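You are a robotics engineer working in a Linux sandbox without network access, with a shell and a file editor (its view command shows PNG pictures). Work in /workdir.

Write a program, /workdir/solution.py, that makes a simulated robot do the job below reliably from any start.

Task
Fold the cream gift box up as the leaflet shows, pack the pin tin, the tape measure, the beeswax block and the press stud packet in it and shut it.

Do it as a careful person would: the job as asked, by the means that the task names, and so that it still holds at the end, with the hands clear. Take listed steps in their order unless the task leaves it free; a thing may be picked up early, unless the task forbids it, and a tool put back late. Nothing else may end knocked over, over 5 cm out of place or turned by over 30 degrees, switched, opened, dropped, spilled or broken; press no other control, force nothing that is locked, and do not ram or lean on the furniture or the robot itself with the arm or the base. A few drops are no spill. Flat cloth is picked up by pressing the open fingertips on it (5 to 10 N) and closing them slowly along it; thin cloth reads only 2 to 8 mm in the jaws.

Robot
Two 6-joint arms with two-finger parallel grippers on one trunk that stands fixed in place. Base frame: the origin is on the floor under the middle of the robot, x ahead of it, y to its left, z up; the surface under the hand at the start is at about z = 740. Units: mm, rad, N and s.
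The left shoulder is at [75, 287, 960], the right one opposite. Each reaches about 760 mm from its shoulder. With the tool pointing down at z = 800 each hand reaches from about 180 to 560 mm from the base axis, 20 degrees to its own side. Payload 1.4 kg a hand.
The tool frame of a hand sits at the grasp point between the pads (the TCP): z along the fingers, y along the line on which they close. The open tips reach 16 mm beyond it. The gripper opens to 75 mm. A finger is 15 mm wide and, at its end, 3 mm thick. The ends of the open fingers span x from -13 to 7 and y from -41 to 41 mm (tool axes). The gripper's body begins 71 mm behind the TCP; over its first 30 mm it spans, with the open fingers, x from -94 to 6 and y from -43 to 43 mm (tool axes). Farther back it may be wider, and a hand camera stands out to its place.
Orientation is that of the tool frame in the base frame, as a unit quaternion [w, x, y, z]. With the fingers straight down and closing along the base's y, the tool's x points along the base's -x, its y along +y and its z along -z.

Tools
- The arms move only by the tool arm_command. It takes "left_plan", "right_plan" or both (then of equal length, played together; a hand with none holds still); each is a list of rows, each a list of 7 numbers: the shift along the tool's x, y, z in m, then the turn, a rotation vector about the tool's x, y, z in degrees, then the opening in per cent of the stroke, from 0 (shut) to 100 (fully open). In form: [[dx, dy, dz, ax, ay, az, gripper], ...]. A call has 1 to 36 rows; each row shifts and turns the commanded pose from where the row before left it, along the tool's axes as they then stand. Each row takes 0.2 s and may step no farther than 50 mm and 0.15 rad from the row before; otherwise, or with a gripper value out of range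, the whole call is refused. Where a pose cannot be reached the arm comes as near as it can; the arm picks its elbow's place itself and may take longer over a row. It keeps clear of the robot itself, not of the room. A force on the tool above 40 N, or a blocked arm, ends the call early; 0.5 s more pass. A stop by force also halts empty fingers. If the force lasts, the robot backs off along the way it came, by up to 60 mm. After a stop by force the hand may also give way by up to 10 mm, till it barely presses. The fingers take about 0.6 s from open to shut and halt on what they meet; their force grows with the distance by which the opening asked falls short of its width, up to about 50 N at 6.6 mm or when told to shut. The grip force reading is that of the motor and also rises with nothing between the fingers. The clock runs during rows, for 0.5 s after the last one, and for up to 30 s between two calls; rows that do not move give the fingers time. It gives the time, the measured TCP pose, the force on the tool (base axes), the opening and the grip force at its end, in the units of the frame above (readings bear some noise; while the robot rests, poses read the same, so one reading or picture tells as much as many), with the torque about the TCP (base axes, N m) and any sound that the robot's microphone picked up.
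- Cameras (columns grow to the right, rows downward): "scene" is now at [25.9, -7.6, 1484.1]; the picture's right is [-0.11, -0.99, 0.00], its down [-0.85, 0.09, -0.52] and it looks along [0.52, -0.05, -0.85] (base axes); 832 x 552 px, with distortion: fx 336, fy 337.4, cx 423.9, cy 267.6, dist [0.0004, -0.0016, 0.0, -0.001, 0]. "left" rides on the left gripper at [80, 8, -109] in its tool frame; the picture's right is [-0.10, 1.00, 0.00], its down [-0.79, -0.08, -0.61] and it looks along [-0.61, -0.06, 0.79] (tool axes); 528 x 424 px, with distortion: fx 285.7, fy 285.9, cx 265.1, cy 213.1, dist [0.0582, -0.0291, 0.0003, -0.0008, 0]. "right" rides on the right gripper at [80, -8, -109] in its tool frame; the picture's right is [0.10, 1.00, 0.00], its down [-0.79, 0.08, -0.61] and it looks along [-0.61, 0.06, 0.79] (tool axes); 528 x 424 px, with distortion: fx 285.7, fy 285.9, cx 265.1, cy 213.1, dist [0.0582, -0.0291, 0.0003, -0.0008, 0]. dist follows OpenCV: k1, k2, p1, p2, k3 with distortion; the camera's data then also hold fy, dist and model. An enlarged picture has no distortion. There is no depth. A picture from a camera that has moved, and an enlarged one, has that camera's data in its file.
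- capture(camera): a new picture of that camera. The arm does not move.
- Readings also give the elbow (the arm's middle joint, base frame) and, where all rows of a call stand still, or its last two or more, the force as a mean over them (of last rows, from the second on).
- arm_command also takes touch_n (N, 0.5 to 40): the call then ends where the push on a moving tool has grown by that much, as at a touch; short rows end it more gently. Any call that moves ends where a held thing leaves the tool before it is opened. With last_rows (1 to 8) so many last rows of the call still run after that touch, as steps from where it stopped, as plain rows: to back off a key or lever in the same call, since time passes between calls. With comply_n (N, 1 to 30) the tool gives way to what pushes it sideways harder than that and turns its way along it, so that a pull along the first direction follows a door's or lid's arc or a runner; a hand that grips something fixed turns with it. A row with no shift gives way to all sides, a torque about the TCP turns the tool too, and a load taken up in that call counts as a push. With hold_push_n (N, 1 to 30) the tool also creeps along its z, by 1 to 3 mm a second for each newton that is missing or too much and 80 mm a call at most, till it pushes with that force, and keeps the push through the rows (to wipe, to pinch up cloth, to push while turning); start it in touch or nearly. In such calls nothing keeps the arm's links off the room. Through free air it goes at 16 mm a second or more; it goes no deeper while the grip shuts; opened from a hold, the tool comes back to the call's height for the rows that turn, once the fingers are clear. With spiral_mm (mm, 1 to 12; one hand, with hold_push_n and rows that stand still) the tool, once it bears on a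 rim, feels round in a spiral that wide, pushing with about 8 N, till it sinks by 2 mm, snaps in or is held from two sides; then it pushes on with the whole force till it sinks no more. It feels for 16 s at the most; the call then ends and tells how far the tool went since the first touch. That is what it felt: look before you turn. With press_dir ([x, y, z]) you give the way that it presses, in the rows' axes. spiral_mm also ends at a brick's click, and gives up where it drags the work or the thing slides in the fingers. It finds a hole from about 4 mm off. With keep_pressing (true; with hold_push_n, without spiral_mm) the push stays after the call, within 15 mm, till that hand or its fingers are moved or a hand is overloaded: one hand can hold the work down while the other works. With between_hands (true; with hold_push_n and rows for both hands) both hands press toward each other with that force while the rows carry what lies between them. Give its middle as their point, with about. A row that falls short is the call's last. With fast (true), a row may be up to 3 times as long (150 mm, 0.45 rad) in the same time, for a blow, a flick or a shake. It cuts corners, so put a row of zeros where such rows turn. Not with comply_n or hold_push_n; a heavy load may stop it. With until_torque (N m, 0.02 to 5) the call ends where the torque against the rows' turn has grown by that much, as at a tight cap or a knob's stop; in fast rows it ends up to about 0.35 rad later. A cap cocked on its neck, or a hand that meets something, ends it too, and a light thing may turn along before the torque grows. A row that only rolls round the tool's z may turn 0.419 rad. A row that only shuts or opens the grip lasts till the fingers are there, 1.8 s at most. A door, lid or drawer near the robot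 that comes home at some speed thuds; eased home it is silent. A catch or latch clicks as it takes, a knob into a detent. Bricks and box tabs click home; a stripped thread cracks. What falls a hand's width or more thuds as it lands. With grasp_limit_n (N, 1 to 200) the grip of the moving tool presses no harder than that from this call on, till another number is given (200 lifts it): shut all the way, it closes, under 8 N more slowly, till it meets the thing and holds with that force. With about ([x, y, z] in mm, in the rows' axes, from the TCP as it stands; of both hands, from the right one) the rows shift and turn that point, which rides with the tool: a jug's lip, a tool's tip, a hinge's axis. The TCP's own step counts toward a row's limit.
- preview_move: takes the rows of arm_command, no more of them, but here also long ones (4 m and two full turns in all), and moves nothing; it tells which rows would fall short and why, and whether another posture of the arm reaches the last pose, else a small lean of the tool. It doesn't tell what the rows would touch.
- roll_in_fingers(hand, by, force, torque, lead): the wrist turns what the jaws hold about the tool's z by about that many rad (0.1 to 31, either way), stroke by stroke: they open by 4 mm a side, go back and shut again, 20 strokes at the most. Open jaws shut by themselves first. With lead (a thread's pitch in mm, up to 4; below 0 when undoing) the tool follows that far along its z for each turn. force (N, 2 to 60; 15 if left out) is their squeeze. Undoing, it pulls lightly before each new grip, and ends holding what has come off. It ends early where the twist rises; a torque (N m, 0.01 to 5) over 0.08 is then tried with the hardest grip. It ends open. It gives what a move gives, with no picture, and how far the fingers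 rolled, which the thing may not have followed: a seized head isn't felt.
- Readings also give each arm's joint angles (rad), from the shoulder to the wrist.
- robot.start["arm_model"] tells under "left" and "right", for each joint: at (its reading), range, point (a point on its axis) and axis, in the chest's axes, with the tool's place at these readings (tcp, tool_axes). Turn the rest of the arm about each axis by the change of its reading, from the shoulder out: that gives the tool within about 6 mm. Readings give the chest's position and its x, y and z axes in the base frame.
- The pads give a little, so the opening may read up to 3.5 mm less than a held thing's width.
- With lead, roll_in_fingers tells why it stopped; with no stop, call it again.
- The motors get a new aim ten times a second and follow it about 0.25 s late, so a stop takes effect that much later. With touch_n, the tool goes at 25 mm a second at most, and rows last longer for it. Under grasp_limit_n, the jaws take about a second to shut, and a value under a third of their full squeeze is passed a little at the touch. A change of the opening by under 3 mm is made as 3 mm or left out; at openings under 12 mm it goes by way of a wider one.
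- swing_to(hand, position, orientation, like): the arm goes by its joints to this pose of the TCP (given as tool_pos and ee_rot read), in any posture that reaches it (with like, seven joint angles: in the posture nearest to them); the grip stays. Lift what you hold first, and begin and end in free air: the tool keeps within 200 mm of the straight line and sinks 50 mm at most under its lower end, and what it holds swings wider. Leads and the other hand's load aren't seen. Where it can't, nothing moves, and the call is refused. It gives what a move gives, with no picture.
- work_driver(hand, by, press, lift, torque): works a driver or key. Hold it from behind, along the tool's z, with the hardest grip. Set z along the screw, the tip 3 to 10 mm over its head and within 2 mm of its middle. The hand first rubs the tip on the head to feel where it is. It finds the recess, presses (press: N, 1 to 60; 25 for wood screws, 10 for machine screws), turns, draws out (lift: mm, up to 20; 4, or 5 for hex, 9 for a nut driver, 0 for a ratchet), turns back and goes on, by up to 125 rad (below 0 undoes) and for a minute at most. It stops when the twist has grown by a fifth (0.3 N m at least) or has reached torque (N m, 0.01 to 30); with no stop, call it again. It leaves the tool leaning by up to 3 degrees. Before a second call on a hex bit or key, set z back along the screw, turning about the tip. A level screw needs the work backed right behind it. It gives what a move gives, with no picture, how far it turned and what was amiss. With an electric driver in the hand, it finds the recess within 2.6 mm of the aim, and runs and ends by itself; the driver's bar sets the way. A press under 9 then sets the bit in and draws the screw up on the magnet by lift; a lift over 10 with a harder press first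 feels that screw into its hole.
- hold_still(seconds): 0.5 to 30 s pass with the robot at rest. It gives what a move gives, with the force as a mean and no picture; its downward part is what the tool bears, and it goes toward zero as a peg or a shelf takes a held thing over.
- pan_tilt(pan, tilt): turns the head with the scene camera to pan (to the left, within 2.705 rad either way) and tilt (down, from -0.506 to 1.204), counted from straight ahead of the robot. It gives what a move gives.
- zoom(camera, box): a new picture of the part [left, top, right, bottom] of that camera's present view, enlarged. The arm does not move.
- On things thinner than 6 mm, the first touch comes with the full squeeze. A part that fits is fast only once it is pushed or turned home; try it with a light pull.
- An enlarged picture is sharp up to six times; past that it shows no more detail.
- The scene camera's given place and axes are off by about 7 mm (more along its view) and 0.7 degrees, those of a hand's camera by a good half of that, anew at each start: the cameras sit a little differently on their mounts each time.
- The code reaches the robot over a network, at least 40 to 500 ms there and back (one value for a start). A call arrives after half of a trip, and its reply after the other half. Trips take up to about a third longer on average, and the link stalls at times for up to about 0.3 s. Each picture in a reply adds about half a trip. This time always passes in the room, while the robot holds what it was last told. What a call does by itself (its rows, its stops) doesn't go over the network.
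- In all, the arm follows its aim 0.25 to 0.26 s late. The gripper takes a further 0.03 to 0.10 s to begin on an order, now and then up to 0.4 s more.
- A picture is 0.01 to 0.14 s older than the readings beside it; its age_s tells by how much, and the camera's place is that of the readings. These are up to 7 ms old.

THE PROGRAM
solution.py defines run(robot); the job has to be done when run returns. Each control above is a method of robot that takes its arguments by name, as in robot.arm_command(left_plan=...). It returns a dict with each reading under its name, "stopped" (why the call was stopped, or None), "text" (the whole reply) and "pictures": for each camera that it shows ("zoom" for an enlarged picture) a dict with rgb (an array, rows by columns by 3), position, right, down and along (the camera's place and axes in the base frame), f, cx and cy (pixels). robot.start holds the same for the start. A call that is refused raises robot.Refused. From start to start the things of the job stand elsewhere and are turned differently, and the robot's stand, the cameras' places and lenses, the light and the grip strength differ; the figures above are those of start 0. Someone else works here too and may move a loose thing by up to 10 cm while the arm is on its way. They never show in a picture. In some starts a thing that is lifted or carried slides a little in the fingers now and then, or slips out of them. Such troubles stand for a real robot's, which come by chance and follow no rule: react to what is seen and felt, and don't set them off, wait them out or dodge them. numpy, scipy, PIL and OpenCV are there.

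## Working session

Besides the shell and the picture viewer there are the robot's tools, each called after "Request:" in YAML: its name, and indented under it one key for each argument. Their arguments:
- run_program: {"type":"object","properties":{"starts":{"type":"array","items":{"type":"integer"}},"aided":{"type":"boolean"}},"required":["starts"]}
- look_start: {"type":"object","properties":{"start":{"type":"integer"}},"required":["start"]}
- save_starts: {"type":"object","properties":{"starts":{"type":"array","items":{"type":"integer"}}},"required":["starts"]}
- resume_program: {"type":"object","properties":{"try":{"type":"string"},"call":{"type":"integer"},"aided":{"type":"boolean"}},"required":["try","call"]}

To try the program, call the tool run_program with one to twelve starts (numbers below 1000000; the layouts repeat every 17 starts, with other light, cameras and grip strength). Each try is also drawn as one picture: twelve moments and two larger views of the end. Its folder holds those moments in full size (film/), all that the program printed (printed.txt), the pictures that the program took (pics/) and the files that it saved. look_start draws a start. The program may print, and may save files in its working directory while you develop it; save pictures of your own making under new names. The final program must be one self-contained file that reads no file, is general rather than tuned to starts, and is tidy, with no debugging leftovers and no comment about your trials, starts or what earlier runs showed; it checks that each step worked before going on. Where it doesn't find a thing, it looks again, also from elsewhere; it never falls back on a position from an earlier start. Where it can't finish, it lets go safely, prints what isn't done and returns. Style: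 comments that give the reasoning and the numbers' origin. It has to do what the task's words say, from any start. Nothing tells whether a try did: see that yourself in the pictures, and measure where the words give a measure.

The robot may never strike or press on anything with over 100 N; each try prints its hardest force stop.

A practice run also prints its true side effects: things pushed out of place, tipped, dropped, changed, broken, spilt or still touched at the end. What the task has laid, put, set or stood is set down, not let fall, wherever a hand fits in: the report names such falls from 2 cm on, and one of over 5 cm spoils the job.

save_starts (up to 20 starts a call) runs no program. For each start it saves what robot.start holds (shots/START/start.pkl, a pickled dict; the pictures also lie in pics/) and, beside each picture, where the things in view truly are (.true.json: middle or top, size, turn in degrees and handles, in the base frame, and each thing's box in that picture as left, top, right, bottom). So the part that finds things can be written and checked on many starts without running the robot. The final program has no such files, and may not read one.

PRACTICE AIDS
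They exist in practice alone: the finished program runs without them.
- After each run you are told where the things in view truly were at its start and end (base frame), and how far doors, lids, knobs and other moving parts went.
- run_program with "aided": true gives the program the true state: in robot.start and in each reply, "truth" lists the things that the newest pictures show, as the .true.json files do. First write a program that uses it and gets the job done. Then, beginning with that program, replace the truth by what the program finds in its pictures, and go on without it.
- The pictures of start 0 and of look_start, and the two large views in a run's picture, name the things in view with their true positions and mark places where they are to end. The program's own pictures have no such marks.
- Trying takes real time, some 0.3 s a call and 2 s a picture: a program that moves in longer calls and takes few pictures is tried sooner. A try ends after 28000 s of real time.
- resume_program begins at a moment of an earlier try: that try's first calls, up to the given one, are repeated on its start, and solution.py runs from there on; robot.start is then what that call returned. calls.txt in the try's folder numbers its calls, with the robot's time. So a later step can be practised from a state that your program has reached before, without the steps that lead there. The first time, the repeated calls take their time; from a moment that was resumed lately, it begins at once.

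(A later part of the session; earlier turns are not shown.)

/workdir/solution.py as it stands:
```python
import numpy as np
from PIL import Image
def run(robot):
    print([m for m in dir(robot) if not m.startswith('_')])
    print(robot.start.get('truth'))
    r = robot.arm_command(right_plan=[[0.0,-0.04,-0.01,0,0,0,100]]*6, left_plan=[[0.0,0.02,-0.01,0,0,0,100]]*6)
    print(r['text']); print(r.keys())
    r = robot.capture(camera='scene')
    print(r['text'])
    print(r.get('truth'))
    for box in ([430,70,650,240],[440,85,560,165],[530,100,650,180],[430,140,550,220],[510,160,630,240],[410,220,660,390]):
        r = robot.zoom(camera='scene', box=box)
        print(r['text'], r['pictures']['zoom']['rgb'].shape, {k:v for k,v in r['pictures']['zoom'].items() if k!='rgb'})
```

```bash
cd /workdir; ls -R runs; head -c 9000 runs/002_start5/printed.txt; cat runs/002_start5/calls.txt | cut -c1-300
```

```text
runs:
002_start5

runs/002_start5:
calls.txt
film
film.png
pics
printed.txt
solution.py

runs/002_start5/film:
00_0s.png
01_0s.png
02_0s.png
03_2s.png
04_2s.png
05_2s.png
06_2s.png
07_2s.png
08_2s.png
09_5s.png
10_5s.png
11_5s.png

runs/002_start5/pics:
000_left.json
000_left.png
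000_right.json
000_right.png
000_scene.json
000_scene.png
002_scene.json
002_scene.png
003_zoom.json
003_zoom.png
004_zoom.json
004_zoom.png
005_zoom.json
005_zoom.png
006_zoom.json
006_zoom.png
007_zoom.json
007_zoom.png
008_zoom.json
008_zoom.png
['Refused', 'start']
[{'name': 'cream gift box', 'centre': [445.0, -65.0, 741.0], 'size': [192.0, 159.0, 2.0], 'yaw': -149.0, 'tilt': 0, 'foot_top_z': [740.0, 742.0]}, {'name': 'pin tin', 'centre': [432.0, 326.0, 749.0], 'size': [48.0, 48.0, 19.0], 'yaw': -66.0, 'tilt': 0, 'foot_top_z': [740.0, 759.0]}, {'name': 'cream gift box inside', 'top': [445.0, -66.0, 742.0], 'size': [166.0, 126.0], 'yaw': -149.0}, {'name': 'tape measure', 'centre': [463.0, 213.0, 750.0], 'size': [54.0, 50.0, 19.0], 'yaw': 137.0, 'tilt': 0, 'foot_top_z': [740.0, 759.0]}, {'name': 'beeswax block', 'centre': [606.0, 110.0, 749.0], 'size': [55.0, 34.0, 18.0], 'yaw': -81.0, 'tilt': 0, 'foot_top_z': [740.0, 758.0]}, {'name': 'press stud packet', 'centre': [605.0, 329.0, 749.0], 'size': [60.0, 40.0, 18.0], 'yaw': -118.0, 'tilt': 0, 'foot_top_z': [740.0, 758.0]}, {'name': 'cream gift box right lid wing', 'centre': [459.0, -307.0, 741.0], 'handles': [[450.0, -328.0, 741.0]], 'moves': 'turns', 'axis': [-0.52, 0.85, 0.0], 'pivot': [475.0, -293.0, 741.0], 'now': 0.0, 'shut_open': [90.0, 0.0]}, {'name': 'cream gift box inner wall', 'centre': [358.0, 78.0, 741.0], 'handles': [[348.0, 94.0, 741.0]], 'moves': 'turns', 'axis': [0.85, 0.52, 0.0], 'pivot': [372.0, 55.0, 741.0], 'now': -0.0, 'shut_open': [90.0, 0.0]}, {'name': 'cream gift box wall top', 'centre': [373.0, 53.0, 741.0], 'moves': 'turns', 'axis': [0.85, 0.52, 0.0], 'pivot': [375.0, 50.0, 741.0], 'now': -0.0, 'shut_open': [90.0, 0.0]}, {'name': 'cream gift box left front ear', 'centre': [494.0, 91.0, 741.0],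 'handles': [[473.0, 104.0, 741.0]], 'moves': 'turns', 'axis': [0.85, 0.52, 0.0], 'pivot': [510.0, 66.0, 741.0], 'now': -0.0, 'shut_open': [90.0, 0.0]}, {'name': 'cream gift box front wall', 'centre': [389.0, 27.0, 741.0], 'moves': 'turns', 'axis': [0.85, 0.52, 0.0], 'pivot': [403.0, 3.0, 741.0], 'now': -0.0, 'shut_open': [90.0, 0.0]}, {'name': 'cream gift box right back ear', 'centre': [395.0, -220.0, 741.0], 'handles': [[410.0, -237.0, 741.0]], 'moves': 'turns', 'axis': [-0.85, -0.52, 0.0], 'pivot': [379.0, -195.0, 741.0], 'now': 0.0, 'shut_open': [90.0, 0.0]}, {'name': 'cream gift box lid flap', 'centre': [606.0, -329.0, 741.0], 'handles': [[614.0, -343.0, 741.0]], 'moves': 'turns', 'axis': [-0.85, -0.52, 0.0], 'pivot': [594.0, -309.0, 741.0], 'now': -0.0, 'shut_open': [90.0, 0.0]}, {'name': 'cream gift box lid', 'centre': [554.0, -245.0, 741.0], 'moves': 'turns', 'axis': [-0.85, -0.52, 0.0], 'pivot': [515.0, -180.0, 741.0], 'now': 0.0, 'shut_open': [90.0, 0.0]}, {'name': 'cream gift box right front ear', 'centre': [284.0, -38.0, 741.0], 'handles': [[276.0, -16.0, 741.0]], 'moves': 'turns', 'axis': [0.85, 0.52, 0.0], 'pivot': [298.0, -63.0, 741.0], 'now': -0.0, 'shut_open': [90.0, 0.0]}, {'name': 'cream gift box back wall', 'centre': [500.0, -156.0, 741.0], 'moves': 'turns', 'axis': [-0.85, -0.52, 0.0], 'pivot': [486.0, -133.0, 741.0], 'now': -0.0, 'shut_open': [90.0, 0.0]}]
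t: 1.3
left_tool_pos: [352.1, 293.7, 971.4]
left_ee_rot: [-0.006, -0.007, 1.0, -0.003]
left_contact_force: [0.4, 0.0, -3.1]
left_moment: [-0.03, -0.09, 0.09]
left_width: 75.0
left_grasp_force: 0.0
left_joint angles: [0.014, 0.257, 0.0, 1.571, 1.326, 1.566, 0.028]
left_elbow: [147.0, 299.1, 1215.0]
right_tool_pos: [377.6, -552.6, 979.9]
right_ee_rot: [0.016, 0.018, 1.0, -0.02]
right_contact_force: [-8.2, 5.1, -4.8]
right_moment: [0.03, -0.08, -0.08]
right_width: 75.0
right_grasp_force: 0.1
right_joint angles: [-0.607, 0.672, 0.0, 0.922, 1.501, 1.585, -0.571]
right_elbow: [210.9, -404.9, 1167.1]
right hand out of reach, approached as far as the arm can: row 3 (row 3: joint 4 at its end (1 is at the shoulder); short by 11.0 mm and 0.0 rad)
left joints allow a turn about the tool's z of: [2.094, -2.094]
right joints allow a turn about the tool's z of: [0.175, -1.396]
chest position: [-0.0, -0.2, 960.1]
chest axes: [[1.0, 0.0, 0.0], [0.0, 1.0, 0.0], [0.0, 0.0, 1.0]]
head pan, tilt: [0.286, 1.0]
dict_keys(['stopped', 'text', 't', 'left_tool_pos', 'left_ee_rot', 'left_contact_force', 'left_moment', 'left_width', 'left_grasp_force', 'left_joint angles', 'left_elbow', 'right_tool_pos', 'right_ee_rot', 'right_contact_force', 'right_moment', 'right_width', 'right_grasp_force', 'right_joint angles', 'right_elbow', 'right hand out of reach, approached as far as the arm can', "left joints allow a turn about the tool's z of", "right joints allow a turn about the tool's z of", 'chest position', 'chest axes', 'head pan, tilt', 'truth', 'pictures'])
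taken
[{'name': 'cream gift box', 'centre': [445.0, -65.0, 741.0], 'size': [192.0, 159.0, 2.0], 'yaw': -149.0, 'tilt': 0, 'foot_top_z': [740.0, 742.0]}, {'name': 'pin tin', 'centre': [432.0, 326.0, 749.0], 'size': [48.0, 48.0, 19.0], 'yaw': -66.0, 'tilt': 0, 'foot_top_z': [740.0, 759.0]}, {'name': 'cream gift box inside', 'top': [445.0, -66.0, 742.0], 'size': [166.0, 126.0], 'yaw': -149.0}, {'name': 'tape measure', 'centre': [463.0, 213.0, 750.0], 'size': [54.0, 50.0, 19.0], 'yaw': 137.0, 'tilt': 0, 'foot_top_z': [740.0, 759.0]}, {'name': 'beeswax block', 'centre': [606.0, 110.0, 749.0], 'size': [55.0, 34.0, 18.0], 'yaw': -81.0, 'tilt': 0, 'foot_top_z': [740.0, 758.0]}, {'name': 'press stud packet', 'centre': [605.0, 329.0, 749.0], 'size': [60.0, 40.0, 18.0], 'yaw': -118.0, 'tilt': 0, 'foot_top_z': [740.0, 758.0]}, {'name': 'cream gift box inner wall', 'centre': [358.0, 78.0, 741.0], 'handles': [[348.0, 94.0, 741.0]], 'moves': 'turns', 'axis': [0.85, 0.52, 0.0], 'pivot': [372.0, 55.0, 741.0], 'now': -0.0, 'shut_open': [90.0, 0.0]}, {'name': 'cream gift box wall top', 'centre': [373.0, 53.0, 741.0], 'moves': 'turns', 'axis': [0.85, 0.52, 0.0], 'pivot': [375.0, 50.0, 741.0], 'now': -0.0, 'shut_open': [90.0, 0.0]}, {'name': 'cream gift box left front ear', 'centre': [494.0, 91.0, 741.0], 'handles': [[473.0, 104.0, 741.0]], 'moves': 'turns', 'axis': [0.85, 0.52, 0.0], 'pivot': [510.0, 66.0, 741.0], 'now': -0.0, 'shut_open': [90.0, 0.0]}, {'name': 'cream gift box right lid wing', 'centre': [459.0, -307.0, 741.0], 'handles': [[450.0, -328.0, 741.0]], 'moves': 'turns', 'axis': [-0.52, 0.85, 0.0], 'pivot': [475.0, -293.0, 741.0], 'now': 0.0, 'shut_open': [90.0, 0.0]}, {'name': 'cream gift box front wall', 'centre': [389.0, 27.0, 741.0], 'moves': 'turns', 'axis': [0.85, 0.52, 0.0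], 'pivot': [403.0, 3.0, 741.0], 'now': -0.0, 'shut_open': [90.0, 0.0]}, {'name': 'cream gift box lid flap', 'centre': [606.0, -329.0, 741.0], 'handles': [[614.0, -343.0, 741.0]], 'moves': 'turns', 'axis': [-0.85, -0.52, 0.0], 'pivot': [594.0, -309.0, 741.0], 'now': -0.0, 'shut_open': [90.0, 0.0]}, {'name': 'cream gift box right back ear', 'centre': [395.0, -220.0, 741.0], 'handles': [[410.0, -237.0, 741.0]], 'moves': 'turns', 'axis': [-0.85, -0.52, 0.0], 'pivot': [379.0, -195.0, 741.0], 'now': 0.0, 'shut_open': [90.0, 0.0]}, {'name': 'cream gift box right front ear', 'centre': [284.0, -38.0, 741.0], 'handles': [[276.0, -16.0, 741.0]], 'moves': 'turns', 'axis': [0.85, 0.52, 0.0], 'pivot': [298.0, -63.0, 741.0], 'now': -0.0, 'shut_open': [90.0, 0.0]}, {'name': 'cream gift box left side', 'centre': [550.0, 0.0, 741.0], 'moves': 'turns', 'axis': [0.52, -0.85, 0.0], 'pivot': [527.0, -15.0, 741.0], 'now': 0.0, 'shut_open': [90.0, 0.0]}, {'name': 'cream gift box lid', 'centre': [554.0, -245.0, 741.0], 'moves': 'turns', 'axis': [-0.85, -0.52, 0.0], 'pivot': [515.0, -180.0, 741.0], 'now': 0.0, 'shut_open': [90.0, 0.0]}]
3.24 times; it has an f, cx and cy of its own (550, 832, 3) {'position': array([  25.1,   20.9, 1485.8]), 'right': array([ 0.2818, -0.9595,  0.    ]), 'down': array([-0.8078, -0.2373, -0.5396]), 'along': array([ 0.5177,  0.1521, -0.8419]), 'f': 1102.6, 'cx': 38.1, 'cy': 639.6, 'age_s': 0.026}
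6.89 times; it has an f, cx and cy of its own (550, 832, 3) {'position': array([  25.1,   20.9, 1485.8]), 'right': array([ 0.2818, -0.9595,  0.    ]), 'down': array([-0.8078, -0.2373, -0.5396]), 'along': array([ 0.5177,  0.1521, -0.8419]), 'f': 2342.0, 'cx': -109.8, 'cy': 1254.1, 'age_s': 0.023}
6.89 times; it has an f, cx and cy of its own (550, 832, 3) {'position': array([  25.1,   20.9, 1485.8]), 'right': array([ 0.2818, -0.9595,  0.    ]), 'down': array([-0.8078, -0.2373, -0.5396]), 'along': array([ 0.5177,  0.1521, -0.8419]), 'f': 2342.0, 'cx': -731.5, 'cy': 1151.8, 'age_s': 0.036}
6.90 times; it has an f, cx and cy of its own (550, 832, 3) {'position': array([  25.1,   20.9, 1485.8]), 'right': array([ 0.2818, -0.9595,  0.    ]), 'down': array([-0.8078, -0.2373, -0.5396]), 'along': array([ 0.5177,  0.1521, -0.8419]), 'f': 2344.5, 'cx': -40.7, 'cy': 876.9, 'age_s': 0.035}
6.90 times; it has an f, cx and cy of its own (550, 832, 3) {'position': array([  25.1,   20.9, 1485.8]), 'right': array([ 0.2818, -0.9595,  0.    ]), 'down': array([-0.8078, -0.2373, -0.5396]), 'along': array([ 0.5177,  0.1521, -0.8419]), 'f': 2344.5, 'cx': -594.0, 'cy': 740.1, 'age_s': 0.042}
3.25 times; it has an f, cx and cy of its own (550, 832, 3) {'position': array([1 1.3 s arm_command
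2 1.6 s capture
3 2.1 s zoom
4 2.6 s zoom
5 3.2 s zoom
6 3.8 s zoom
7 4.2 s zoom
8 4.7 s zoom
```

```bash
cd /workdir; python3 -c "
from PIL import Image
W=Image.new('RGB',(1664,1100))
for i in range(4): W.paste(Image.open(f'runs/002_start5/pics/00{4+i}_zoom.png'),((i%2)*832,(i//2)*550))
W.save('m1.png')
"
```

```text
(no output)
```

View /workdir/m1.png

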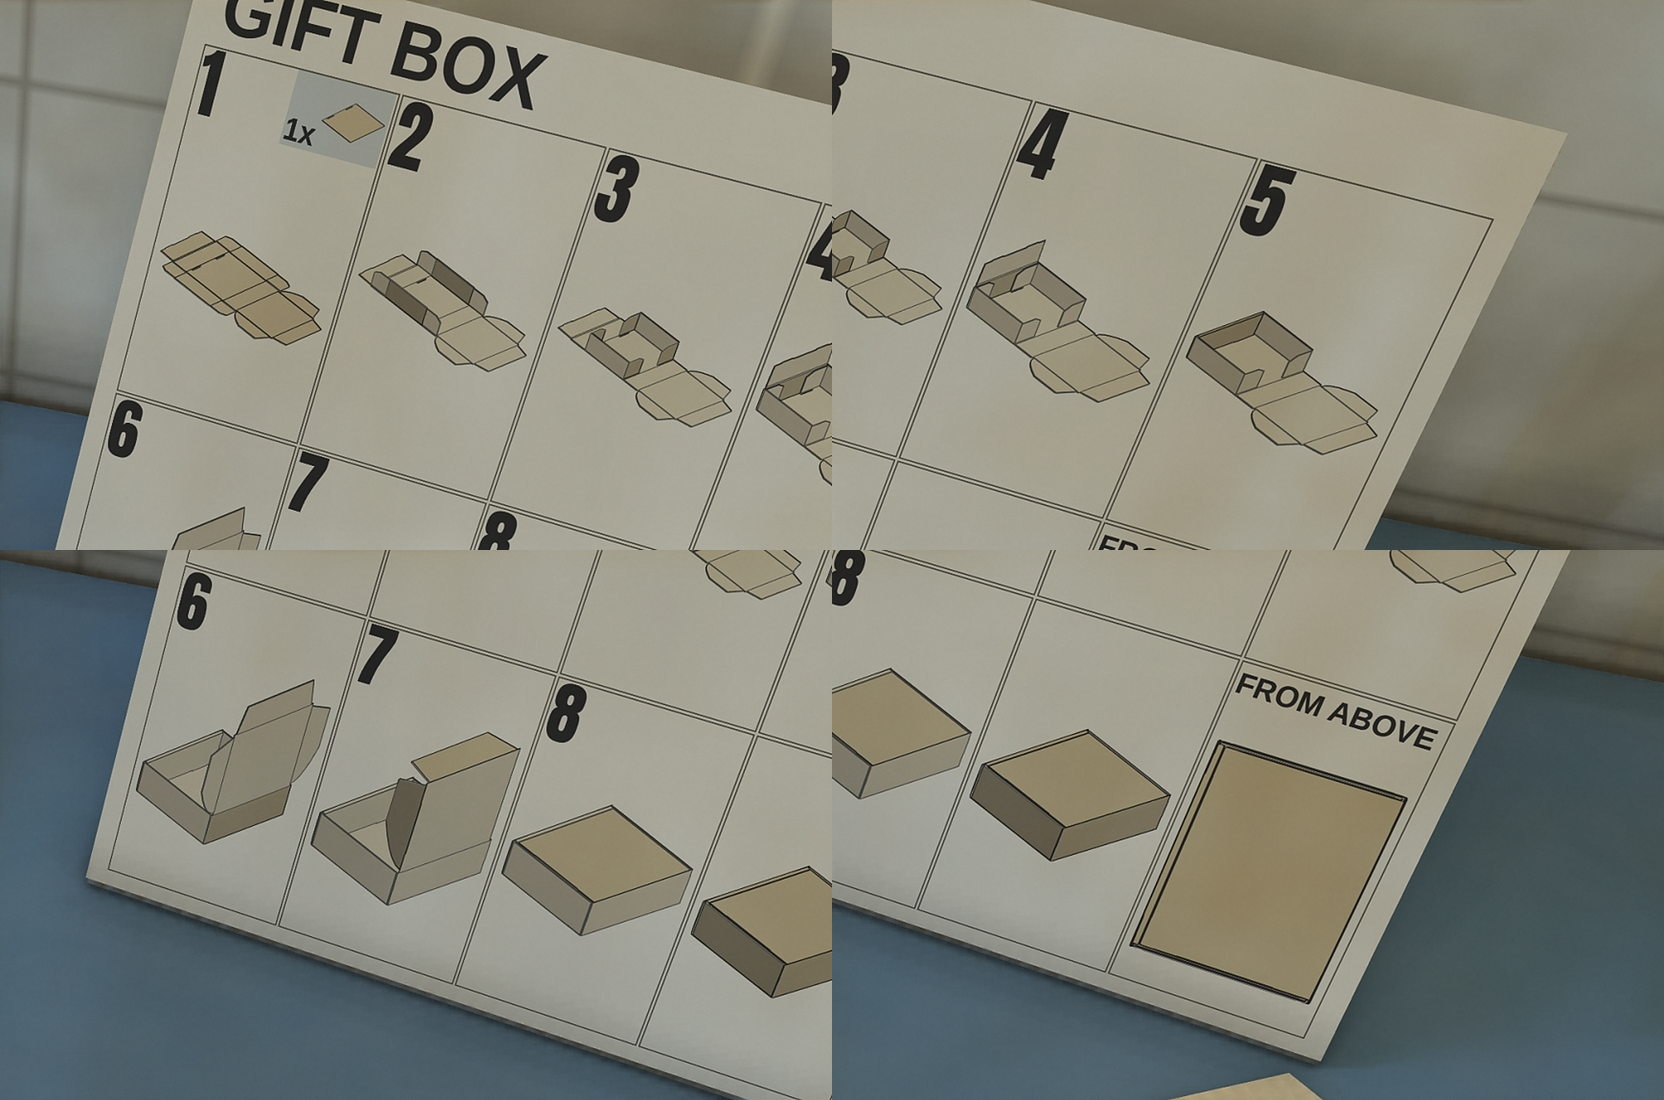

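View /workdir/runs/002_start5/pics/008_zoom.png

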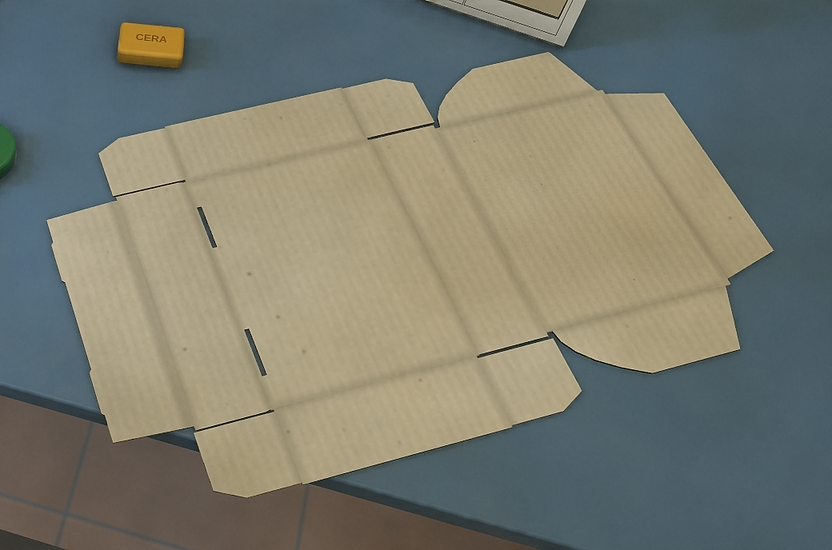

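View /workdir/runs/002_start5/film.png

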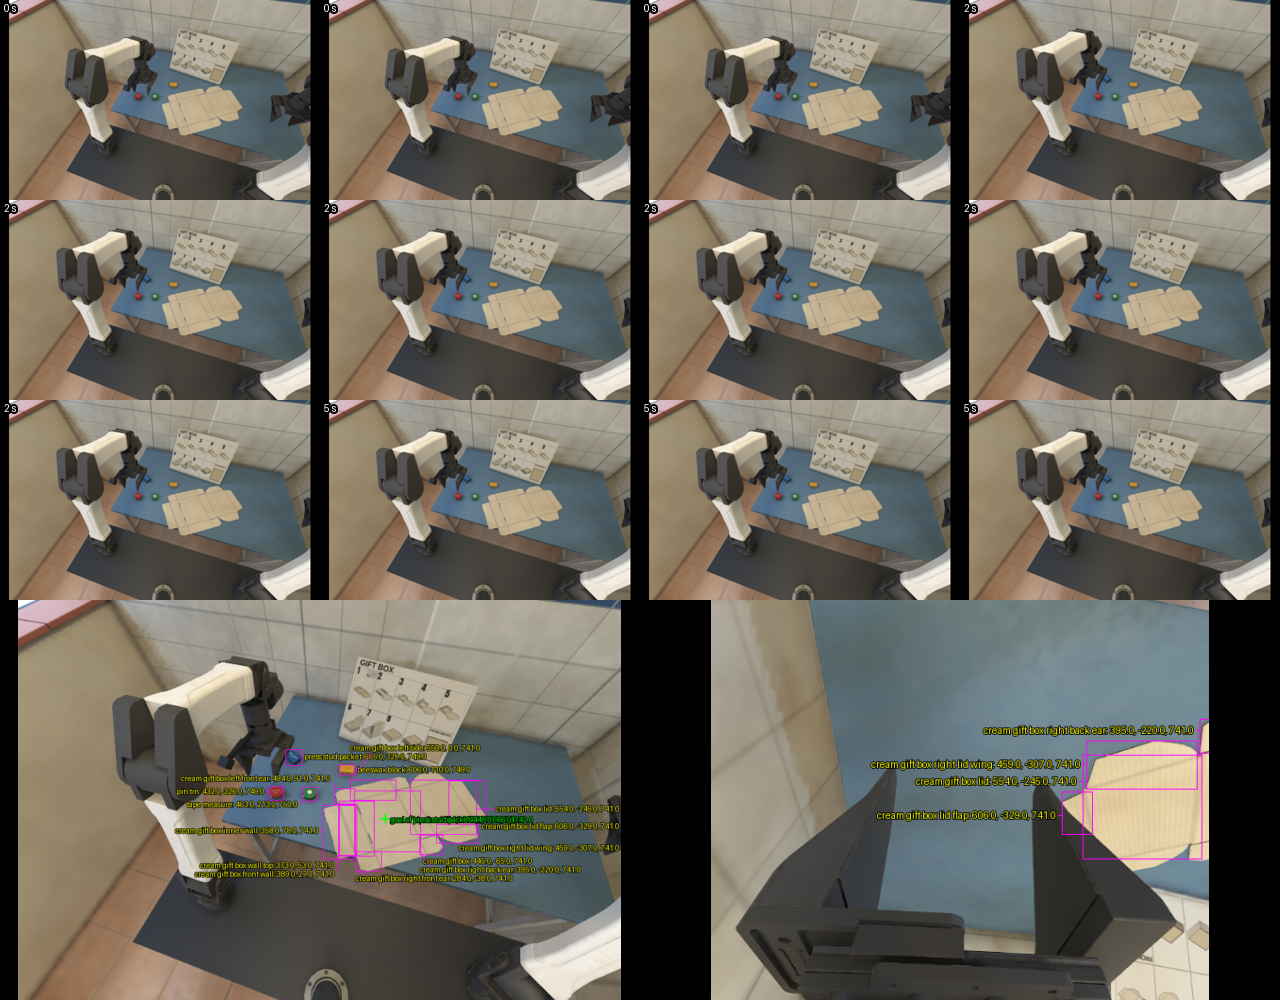

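```bash
cd /workdir; mkdir -p dev; cat > dev/geo.py <<'EOF'
import json, numpy as np, glob, pickle, cv2
from collections import defaultdict
acc=defaultdict(list)
for s in range(17):
    th={}
    for c in ('scene','left','right'):
        for t in json.load(open(f'/workdir/shots/{s}/pics/000_{c}.true.json'))['things']: th[t['name']]=t
    b=th['cream gift box']; psi=np.radians(b['yaw']-180); c=np.array(b['centre'][:2])
    R=np.array([[np.cos(psi),np.sin(psi)],[-np.sin(psi),np.cos(psi)]])
    for n,t in th.items():
        if 'moves' in t:
            acc[n].append(np.r_[R@(np.array(t['centre'][:2])-c),R@(np.array(t['pivot'][:2])-c),R@np.array(t['axis'][:2]),R@(np.array(t.get('handles',[[np.nan]*3])[0][:2])-c)])
        elif 'gift' not in n and n not in('pin tin','tape measure','beeswax block','press stud packet'): print(s,n)
for n,v in acc.items(): print(n,len(v),np.round(np.mean(v,0),1))
EOF
python3 dev/geo.py
cat > dev/topview.py <<'EOF'
import numpy as np, cv2, pickle, json
def project(cam,P):
    d=P-np.array(cam['position']); x=d@np.array(cam['right']); y=d@np.array(cam['down']); z=d@np.array(cam['along'])
    x=x/z;y=y/z
    if 'dist' in cam:
        k1,k2,p1,p2,k3=cam['dist']; r2=x*x+y*y; g=1+k1*r2+k2*r2*r2
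        x,y=x*g+2*p1*x*y+p2*(r2+2*x*x), y*g+p1*(r2+2*y*y)+2*p2*x*y
    return np.stack([cam['cx']+cam['f']*x,cam['cy']+cam.get('fy',cam['f'])*y],-1)
if __name__=='__main__':
    ims=[]
    for s in range(17):
        st=pickle.load(open(f'/workdir/shots/{s}/start.pkl','rb')); cam=st['pictures']['scene']
        X,Y=np.meshgrid(np.arange(1100,0,-3.),np.arange(700,-900,-3.),indexing='ij')
        uv=project(cam,np.stack([X,Y,X*0+740],-1)).astype(np.float32)
        im=cv2.remap(cam['rgb'],uv[...,0],uv[...,1],cv2.INTER_LINEAR)
        for x in range(200,1100,200): cv2.line(im,(0,int((1100-x)/3)),(600,int((1100-x)/3)),(255,255,0),1)
        for y in range(-600,700,300): cv2.line(im,(int((700-y)/3),0),(int((700-y)/3),600),(255,255,0),1)
        cv2.putText(im,str(s),(5,25),0,1,(255,0,0),2)
        ims.append(im)
    ims+= [ims[0]*0]*3
    cv2.imwrite('/workdir/m1.png',np.vstack([np.hstack(ims[i*4:i*4+4]) for i in range(5)])[...,::-1])
    cam=json.load(open('/workdir/runs/002_start5/pics/008_zoom.json')); rgb=cv2.imread('/workdir/runs/002_start5/pics/008_zoom.png')
    psi=np.radians(31); U,V=np.meshgrid(np.arange(180,-180,-.4),np.arange(230,-370,-.4),indexing='ij')
    P=np.stack([445+U*np.cos(psi)-V*np.sin(psi),-65+U*np.sin(psi)+V*np.cos(psi),U*0+742],-1)
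    uv=project(cam,P).astype(np.float32); im=cv2.remap(rgb,uv[...,0],uv[...,1],cv2.INTER_CUBIC)
    cv2.imwrite('/workdir/m2.png',im)
EOF
python3 dev/topview.py
```

```text
cream gift box back wall 17 [-0.000e+00 -1.071e+02 -1.000e-01 -7.950e+01 -1.000e+00 -0.000e+00
        nan        nan]
cream gift box front wall 17 [0.000e+00 1.072e+02 1.000e-01 7.970e+01 1.000e+00 0.000e+00       nan
       nan]
cream gift box right side 16 [-123.7    0.3  -96.     0.     0.     1.     nan    nan]
cream gift box left side 16 [ 1.236e+02 -2.000e-01  9.610e+01 -1.000e-01 -0.000e+00 -1.000e+00
        nan        nan]
cream gift box wall top 17 [2.000e-01 1.372e+02 1.000e-01 1.346e+02 1.000e+00 0.000e+00       nan
       nan]
cream gift box right back ear 17 [-123.3 -106.4 -124.   -77.1   -1.    -0.  -119.1 -129.2]
cream gift box right front ear 16 [-123.2  106.7 -123.9   77.5    1.     0.  -118.8  129.4]
cream gift box left back ear 5 [ 122.6 -106.9  123.4  -77.8   -1.     0.   111.5 -129.6]
cream gift box left front ear 12 [123.4 106.6 124.   77.1   1.    0.  112.2 129.1]
cream gift box inner wall 17 [  0.2 166.6   0.2 139.4   1.    0.    0.3 185.9]
cream gift box right lid wing 12 [-113.9 -214.4  -92.4 -211.    -0.     1.  -132.3 -227.9]
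cream gift box lid 7 [-1.000e-01 -2.105e+02  0.000e+00 -1.347e+02 -1.000e+00  0.000e+00
        nan        nan]
cream gift box lid flap 1 [   2.  -309.2    2.  -285.9   -1.    -0.     1.7 -325.3]
```

View /workdir/m1.png

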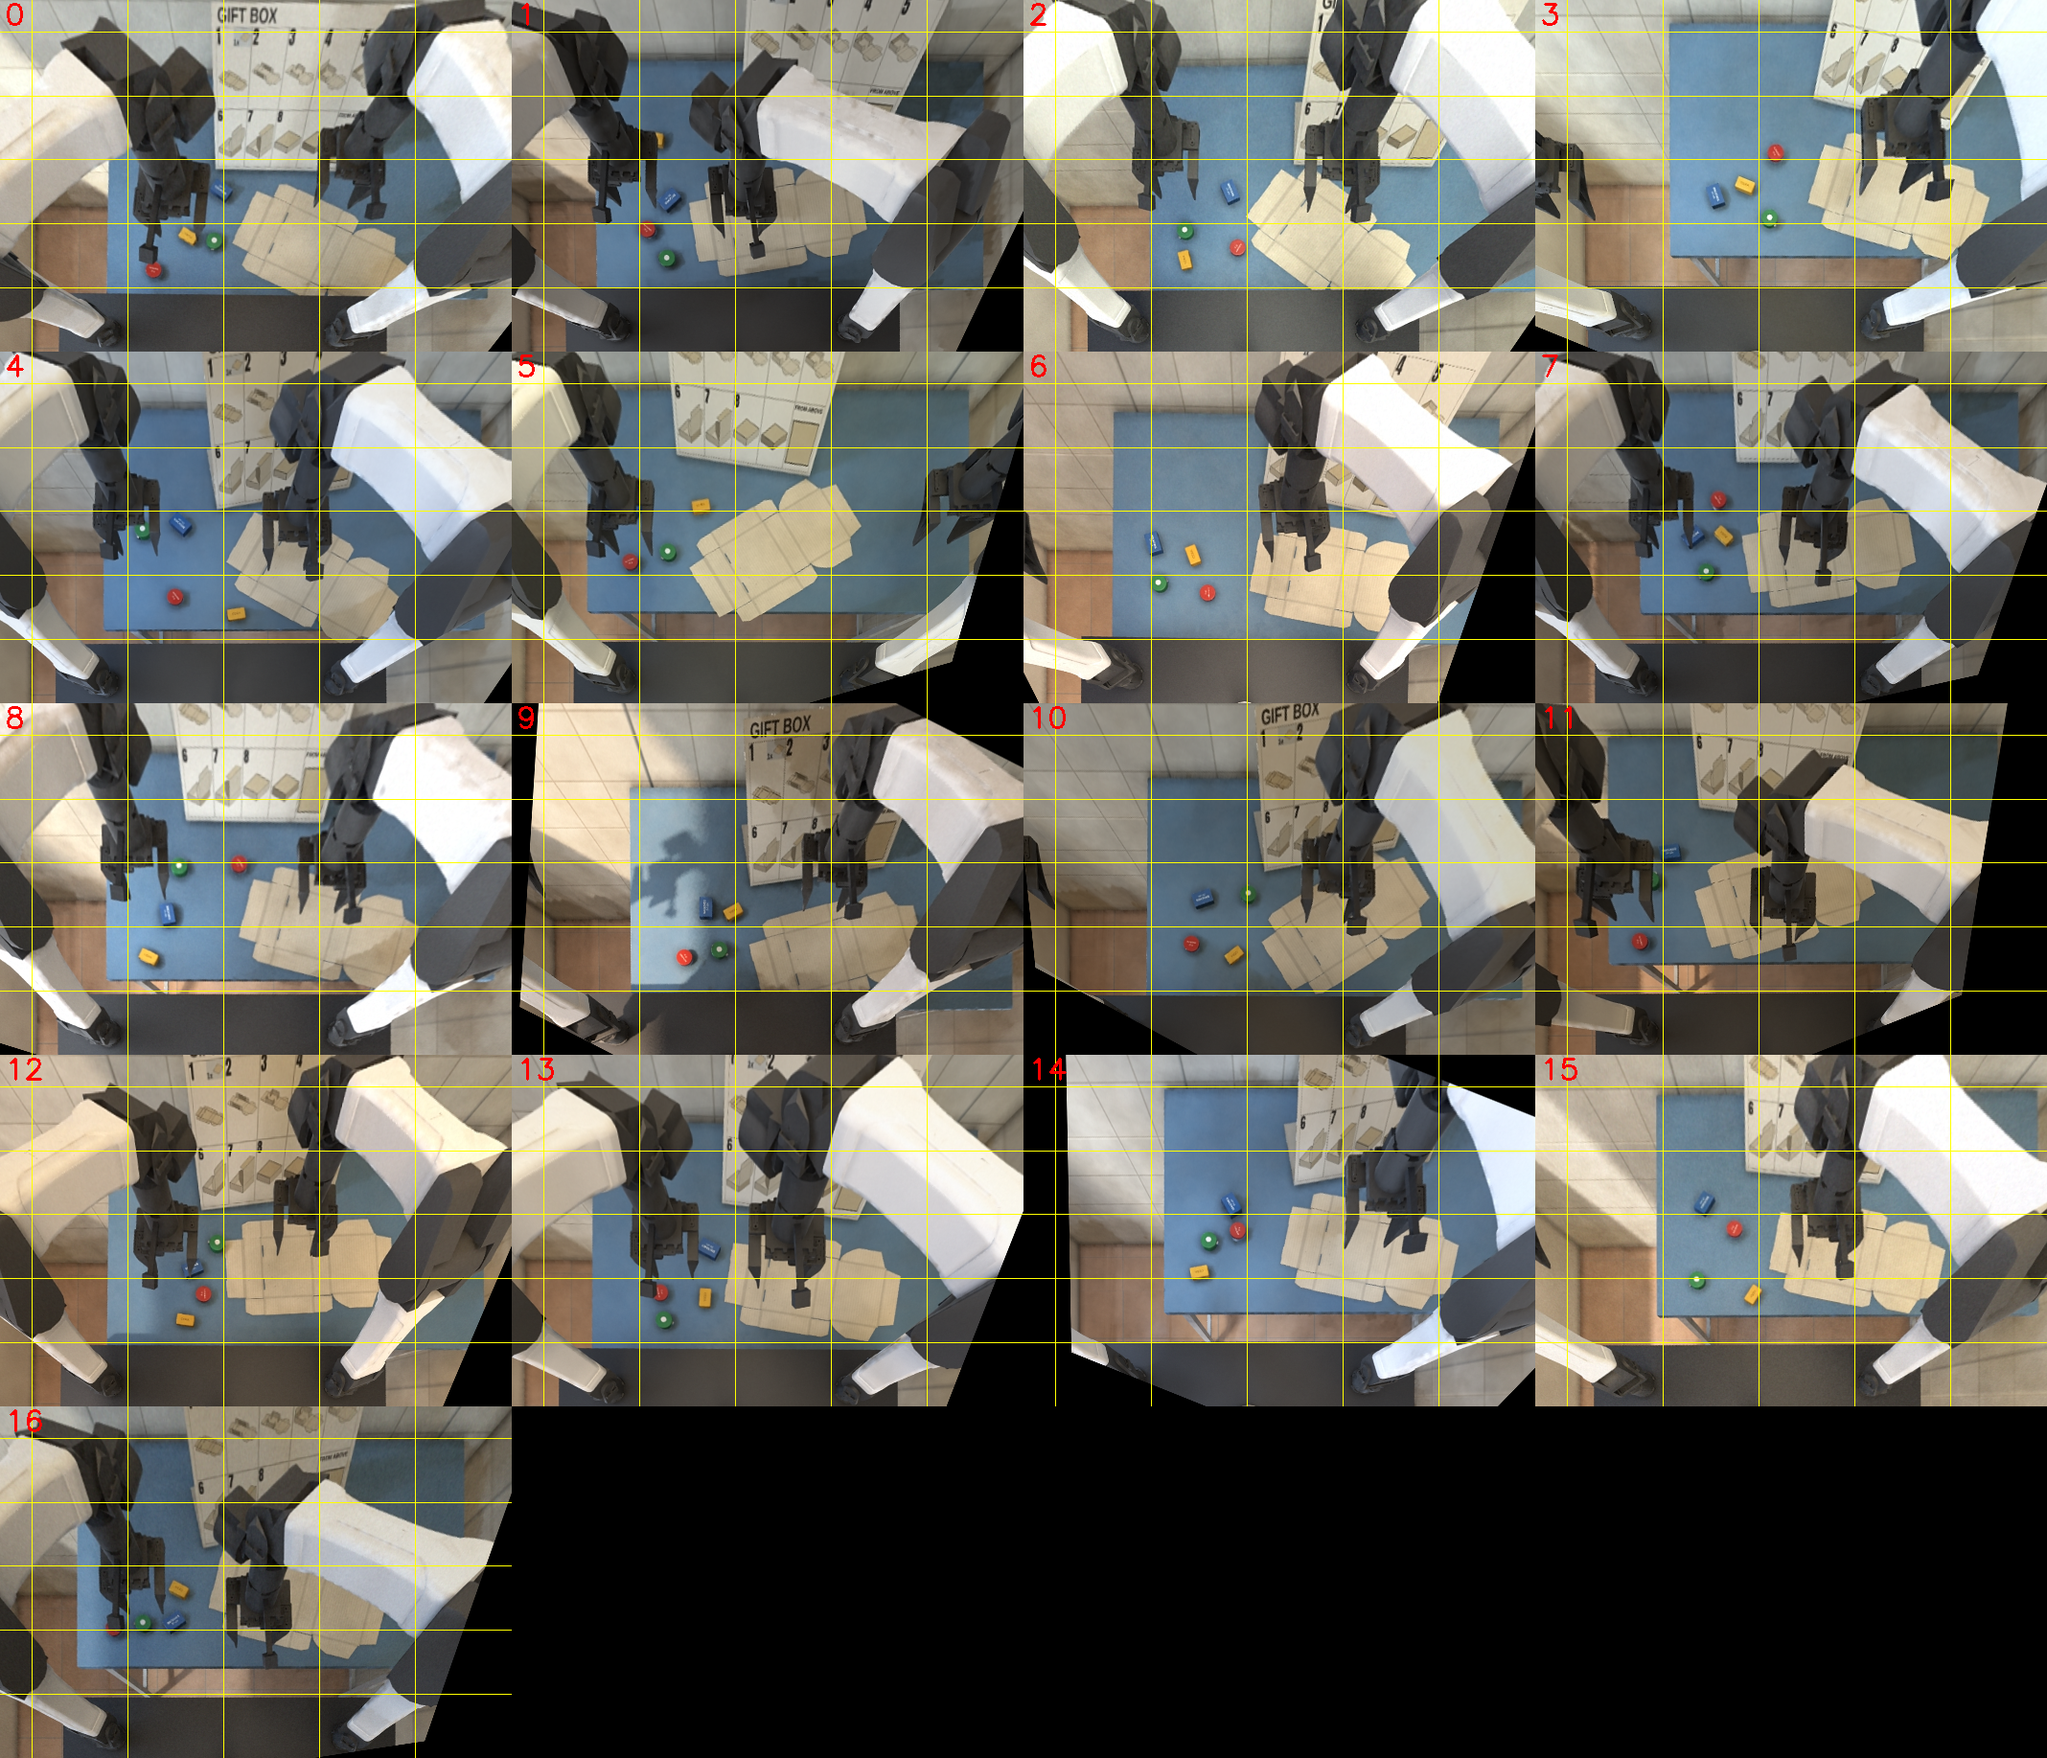

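View /workdir/m2.png

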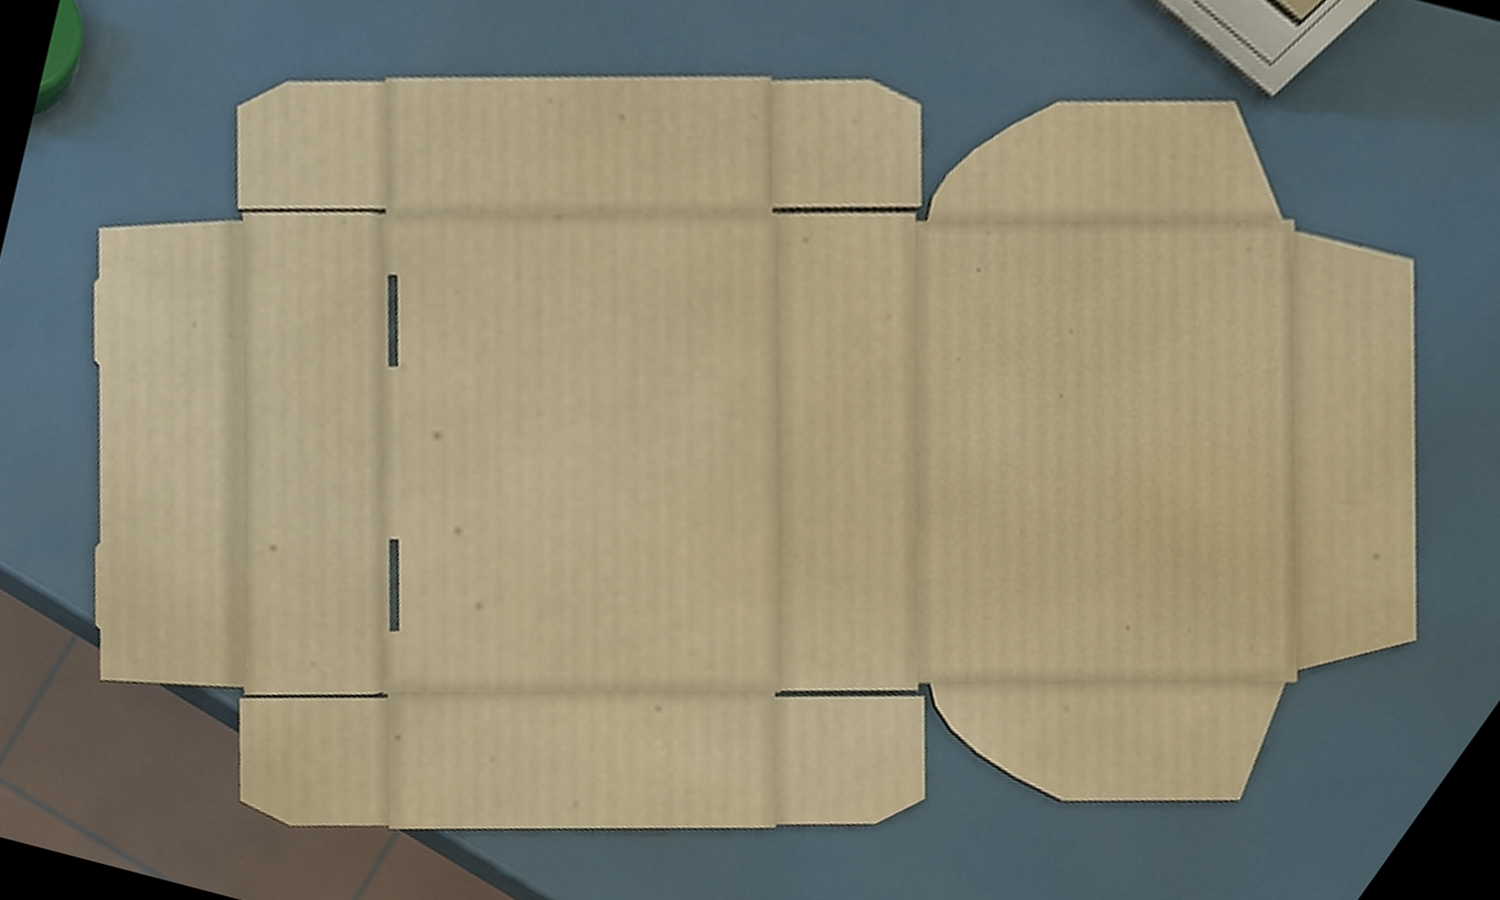

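```bash
cd /workdir
cat > dev/lib0.py <<'EOF'
import numpy as np, cv2, pickle
from scipy.spatial.transform import Rotation as Rot
np.set_printoptions(precision=1, suppress=True, linewidth=200)
def q2R(q): return Rot.from_quat([q[1],q[2],q[3],q[0]]).as_matrix()
def R2q(R):
    q=Rot.from_matrix(R).as_quat(); return [q[3],q[0],q[1],q[2]]
def rot(axis,deg):
    a=np.array(axis,float); return Rot.from_rotvec(a/np.linalg.norm(a)*np.radians(deg)).as_matrix()
def rv(R): return Rot.from_matrix(R).as_rotvec()
DOWN=np.diag([-1.,1,-1])
X,Y,Z=np.eye(3)
class Bot:
    def __init__(s,robot):
        s.r=robot; s.last=robot.start
        s.p={h:np.array(s.last[h+'_tool_pos'],float) for h in('left','right')}
        s.R={h:q2R(s.last[h+'_ee_rot']) for h in('left','right')}
        s.g={h:s.last[h+'_width']/0.75 for h in('left','right')}
    def pos(s,h): return np.array(s.last[h+'_tool_pos'])
    def ori(s,h): return q2R(s.last[h+'_ee_rot'])
    def rows(s,h,way,step,turn):
        out=[];p,R,g=s.p[h],s.R[h],s.g[h]
        for w in way:
            p1=p if w[0] is None else np.array(w[0],float); R1=R if len(w)<2 or w[1] is None else w[1]; g=g if len(w)<3 or w[2] is None else w[2]
            d=rv(R.T@R1); n=max(1,int(np.ceil(max(np.linalg.norm(p1-p)/step,np.linalg.norm(d)/turn))))
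            for i in range(1,n+1): out.append((p+(p1-p)*i/n,R@Rot.from_rotvec(d*i/n).as_matrix(),g))
            p,R=p1,R1
        return out
    def go(s,step=40,turn=0.14,tag='',**kw):
        tr={h:s.rows(h,kw.pop(h),step,turn) for h in('left','right') if h in kw}
        n=max(len(t) for t in tr.values())
        for t in tr.values(): t+= [t[-1]]*(n-len(t))
        for i in range(0,n,36):
            plans={}
            for h,t in tr.items():
                rows=[]
                for p,R,g in t[i:i+36]:
                    rows.append([float(x) for x in (*(s.R[h].T@(p-s.p[h])/1000),*np.degrees(rv(s.R[h].T@R)),min(100,max(0,g)))])
                    s.p[h],s.R[h],s.g[h]=p,R,g
                plans[h+'_plan']=rows
            s.last=s.r.arm_command(**plans,**kw)
            if s.last['stopped']: break
        s.report(tag,tr.keys())
        return s.last
    def report(s,tag,hs):
        L=s.last
        for h in hs:
            print(f"{tag} t={L['t']} {h[0]} cmd",s.p[h],'err',s.pos(h)-s.p[h],'ang',np.degrees(rv(s.ori(h)@s.R[h].T)),'F',L[h+'_contact_force'],'w',L[h+'_width'],L[h+'_grasp_force'])
        extra=[l for l in L['text'].split('\n') if not l.startswith(('t:','left_','right_','chest','head','left joints','right joints'))]
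        if extra or L['stopped']: print('    ',L['stopped'],extra)
    def sync(s,h): s.p[h]=s.pos(h); s.R[h]=s.ori(h)
def project(cam,P):
    d=np.asarray(P,float)-np.array(cam['position']); x=d@np.array(cam['right']); y=d@np.array(cam['down']); z=d@np.array(cam['along'])
    x=x/z;y=y/z
    if 'dist' in cam:
        k1,k2,p1,p2,k3=cam['dist']; r2=x*x+y*y; g=1+k1*r2+k2*r2*r2
        x,y=x*g+2*p1*x*y+p2*(r2+2*x*x), y*g+p1*(r2+2*y*y)+2*p2*x*y
    return np.stack([cam['cx']+cam['f']*x,cam['cy']+cam.get('fy',cam['f'])*y],-1)
def zoom_at(robot,cam,P,half):
    c=project(cam,P); h=cam['f']*half/((np.array(P)-cam['position'])@cam['along'])
    return robot.zoom(camera='scene',box=[int(max(0,c[0]-1.5*h)),int(max(0,c[1]-h)),int(min(831,c[0]+1.5*h)),int(min(551,c[1]+h))])
def angles(r):
    return {t['name'][15:]:t['now'] for t in r.get('truth',[]) if 'now' in t}
EOF
cat > dev/e1.py <<'EOF'
def run(robot):
    b=Bot(robot)
    for i in range(2): b.go(right=[(None,)]*2,tag='zero')
    b.go(left=[([300,350,1000],DOWN)],right=[([330,-100,1000],DOWN)],tag='a')
    for i in range(2): b.go(right=[(None,)]*2,tag='zero')
    b.go(right=[([330,-100,900],DOWN)],tag='dn')
    b.go(right=[([330,-100,1000],DOWN)],tag='up')
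    b.go(right=[([330,-100,900],DOWN)],tag='dn')
    b.go(right=[([330,-100,1000],DOWN)],tag='up')
    for i in range(4): b.go(right=[([330,-98+2*i,1000],DOWN)],tag='small')
    for i in range(4): b.go(right=[([330,-94-2*i,1000],DOWN)],tag='small')
    r=robot.pan_tilt(pan=0,tilt=0.8); print(r.keys())
    cam=robot.capture(camera='scene')['pictures']['scene']
    P=np.array([400,0,1130.]); d=P-cam['position']; d/=np.linalg.norm(d)
    # view along tool y, then along tool x
    z=Y; 
    for nm,y in (('y',d),('x',np.cross(z,d)),('-x',-np.cross(z,d))):
        y=y-z*(y@z); y/=np.linalg.norm(y); R=np.c_[np.cross(y,z),y,z]
        for R in (R, R@rot(Z,180)) if nm=='y' else (R,):
            try:
                b.last=robot.swing_to(hand='right',position=list(P+z*30),orientation=R2q(R)); print(b.last['text'])
            except robot.Refused as e: print(nm,e); continue
            b.sync('right')
            for g in (100,0):
                b.go(right=[(None,None,g)]*4,tag=nm)
                zoom_at(robot,cam,b.pos('right')-z*60,100)
                robot.capture(camera='right')
EOF
cat dev/lib0.py dev/e1.py > solution.py
```

```text
(no output)
```

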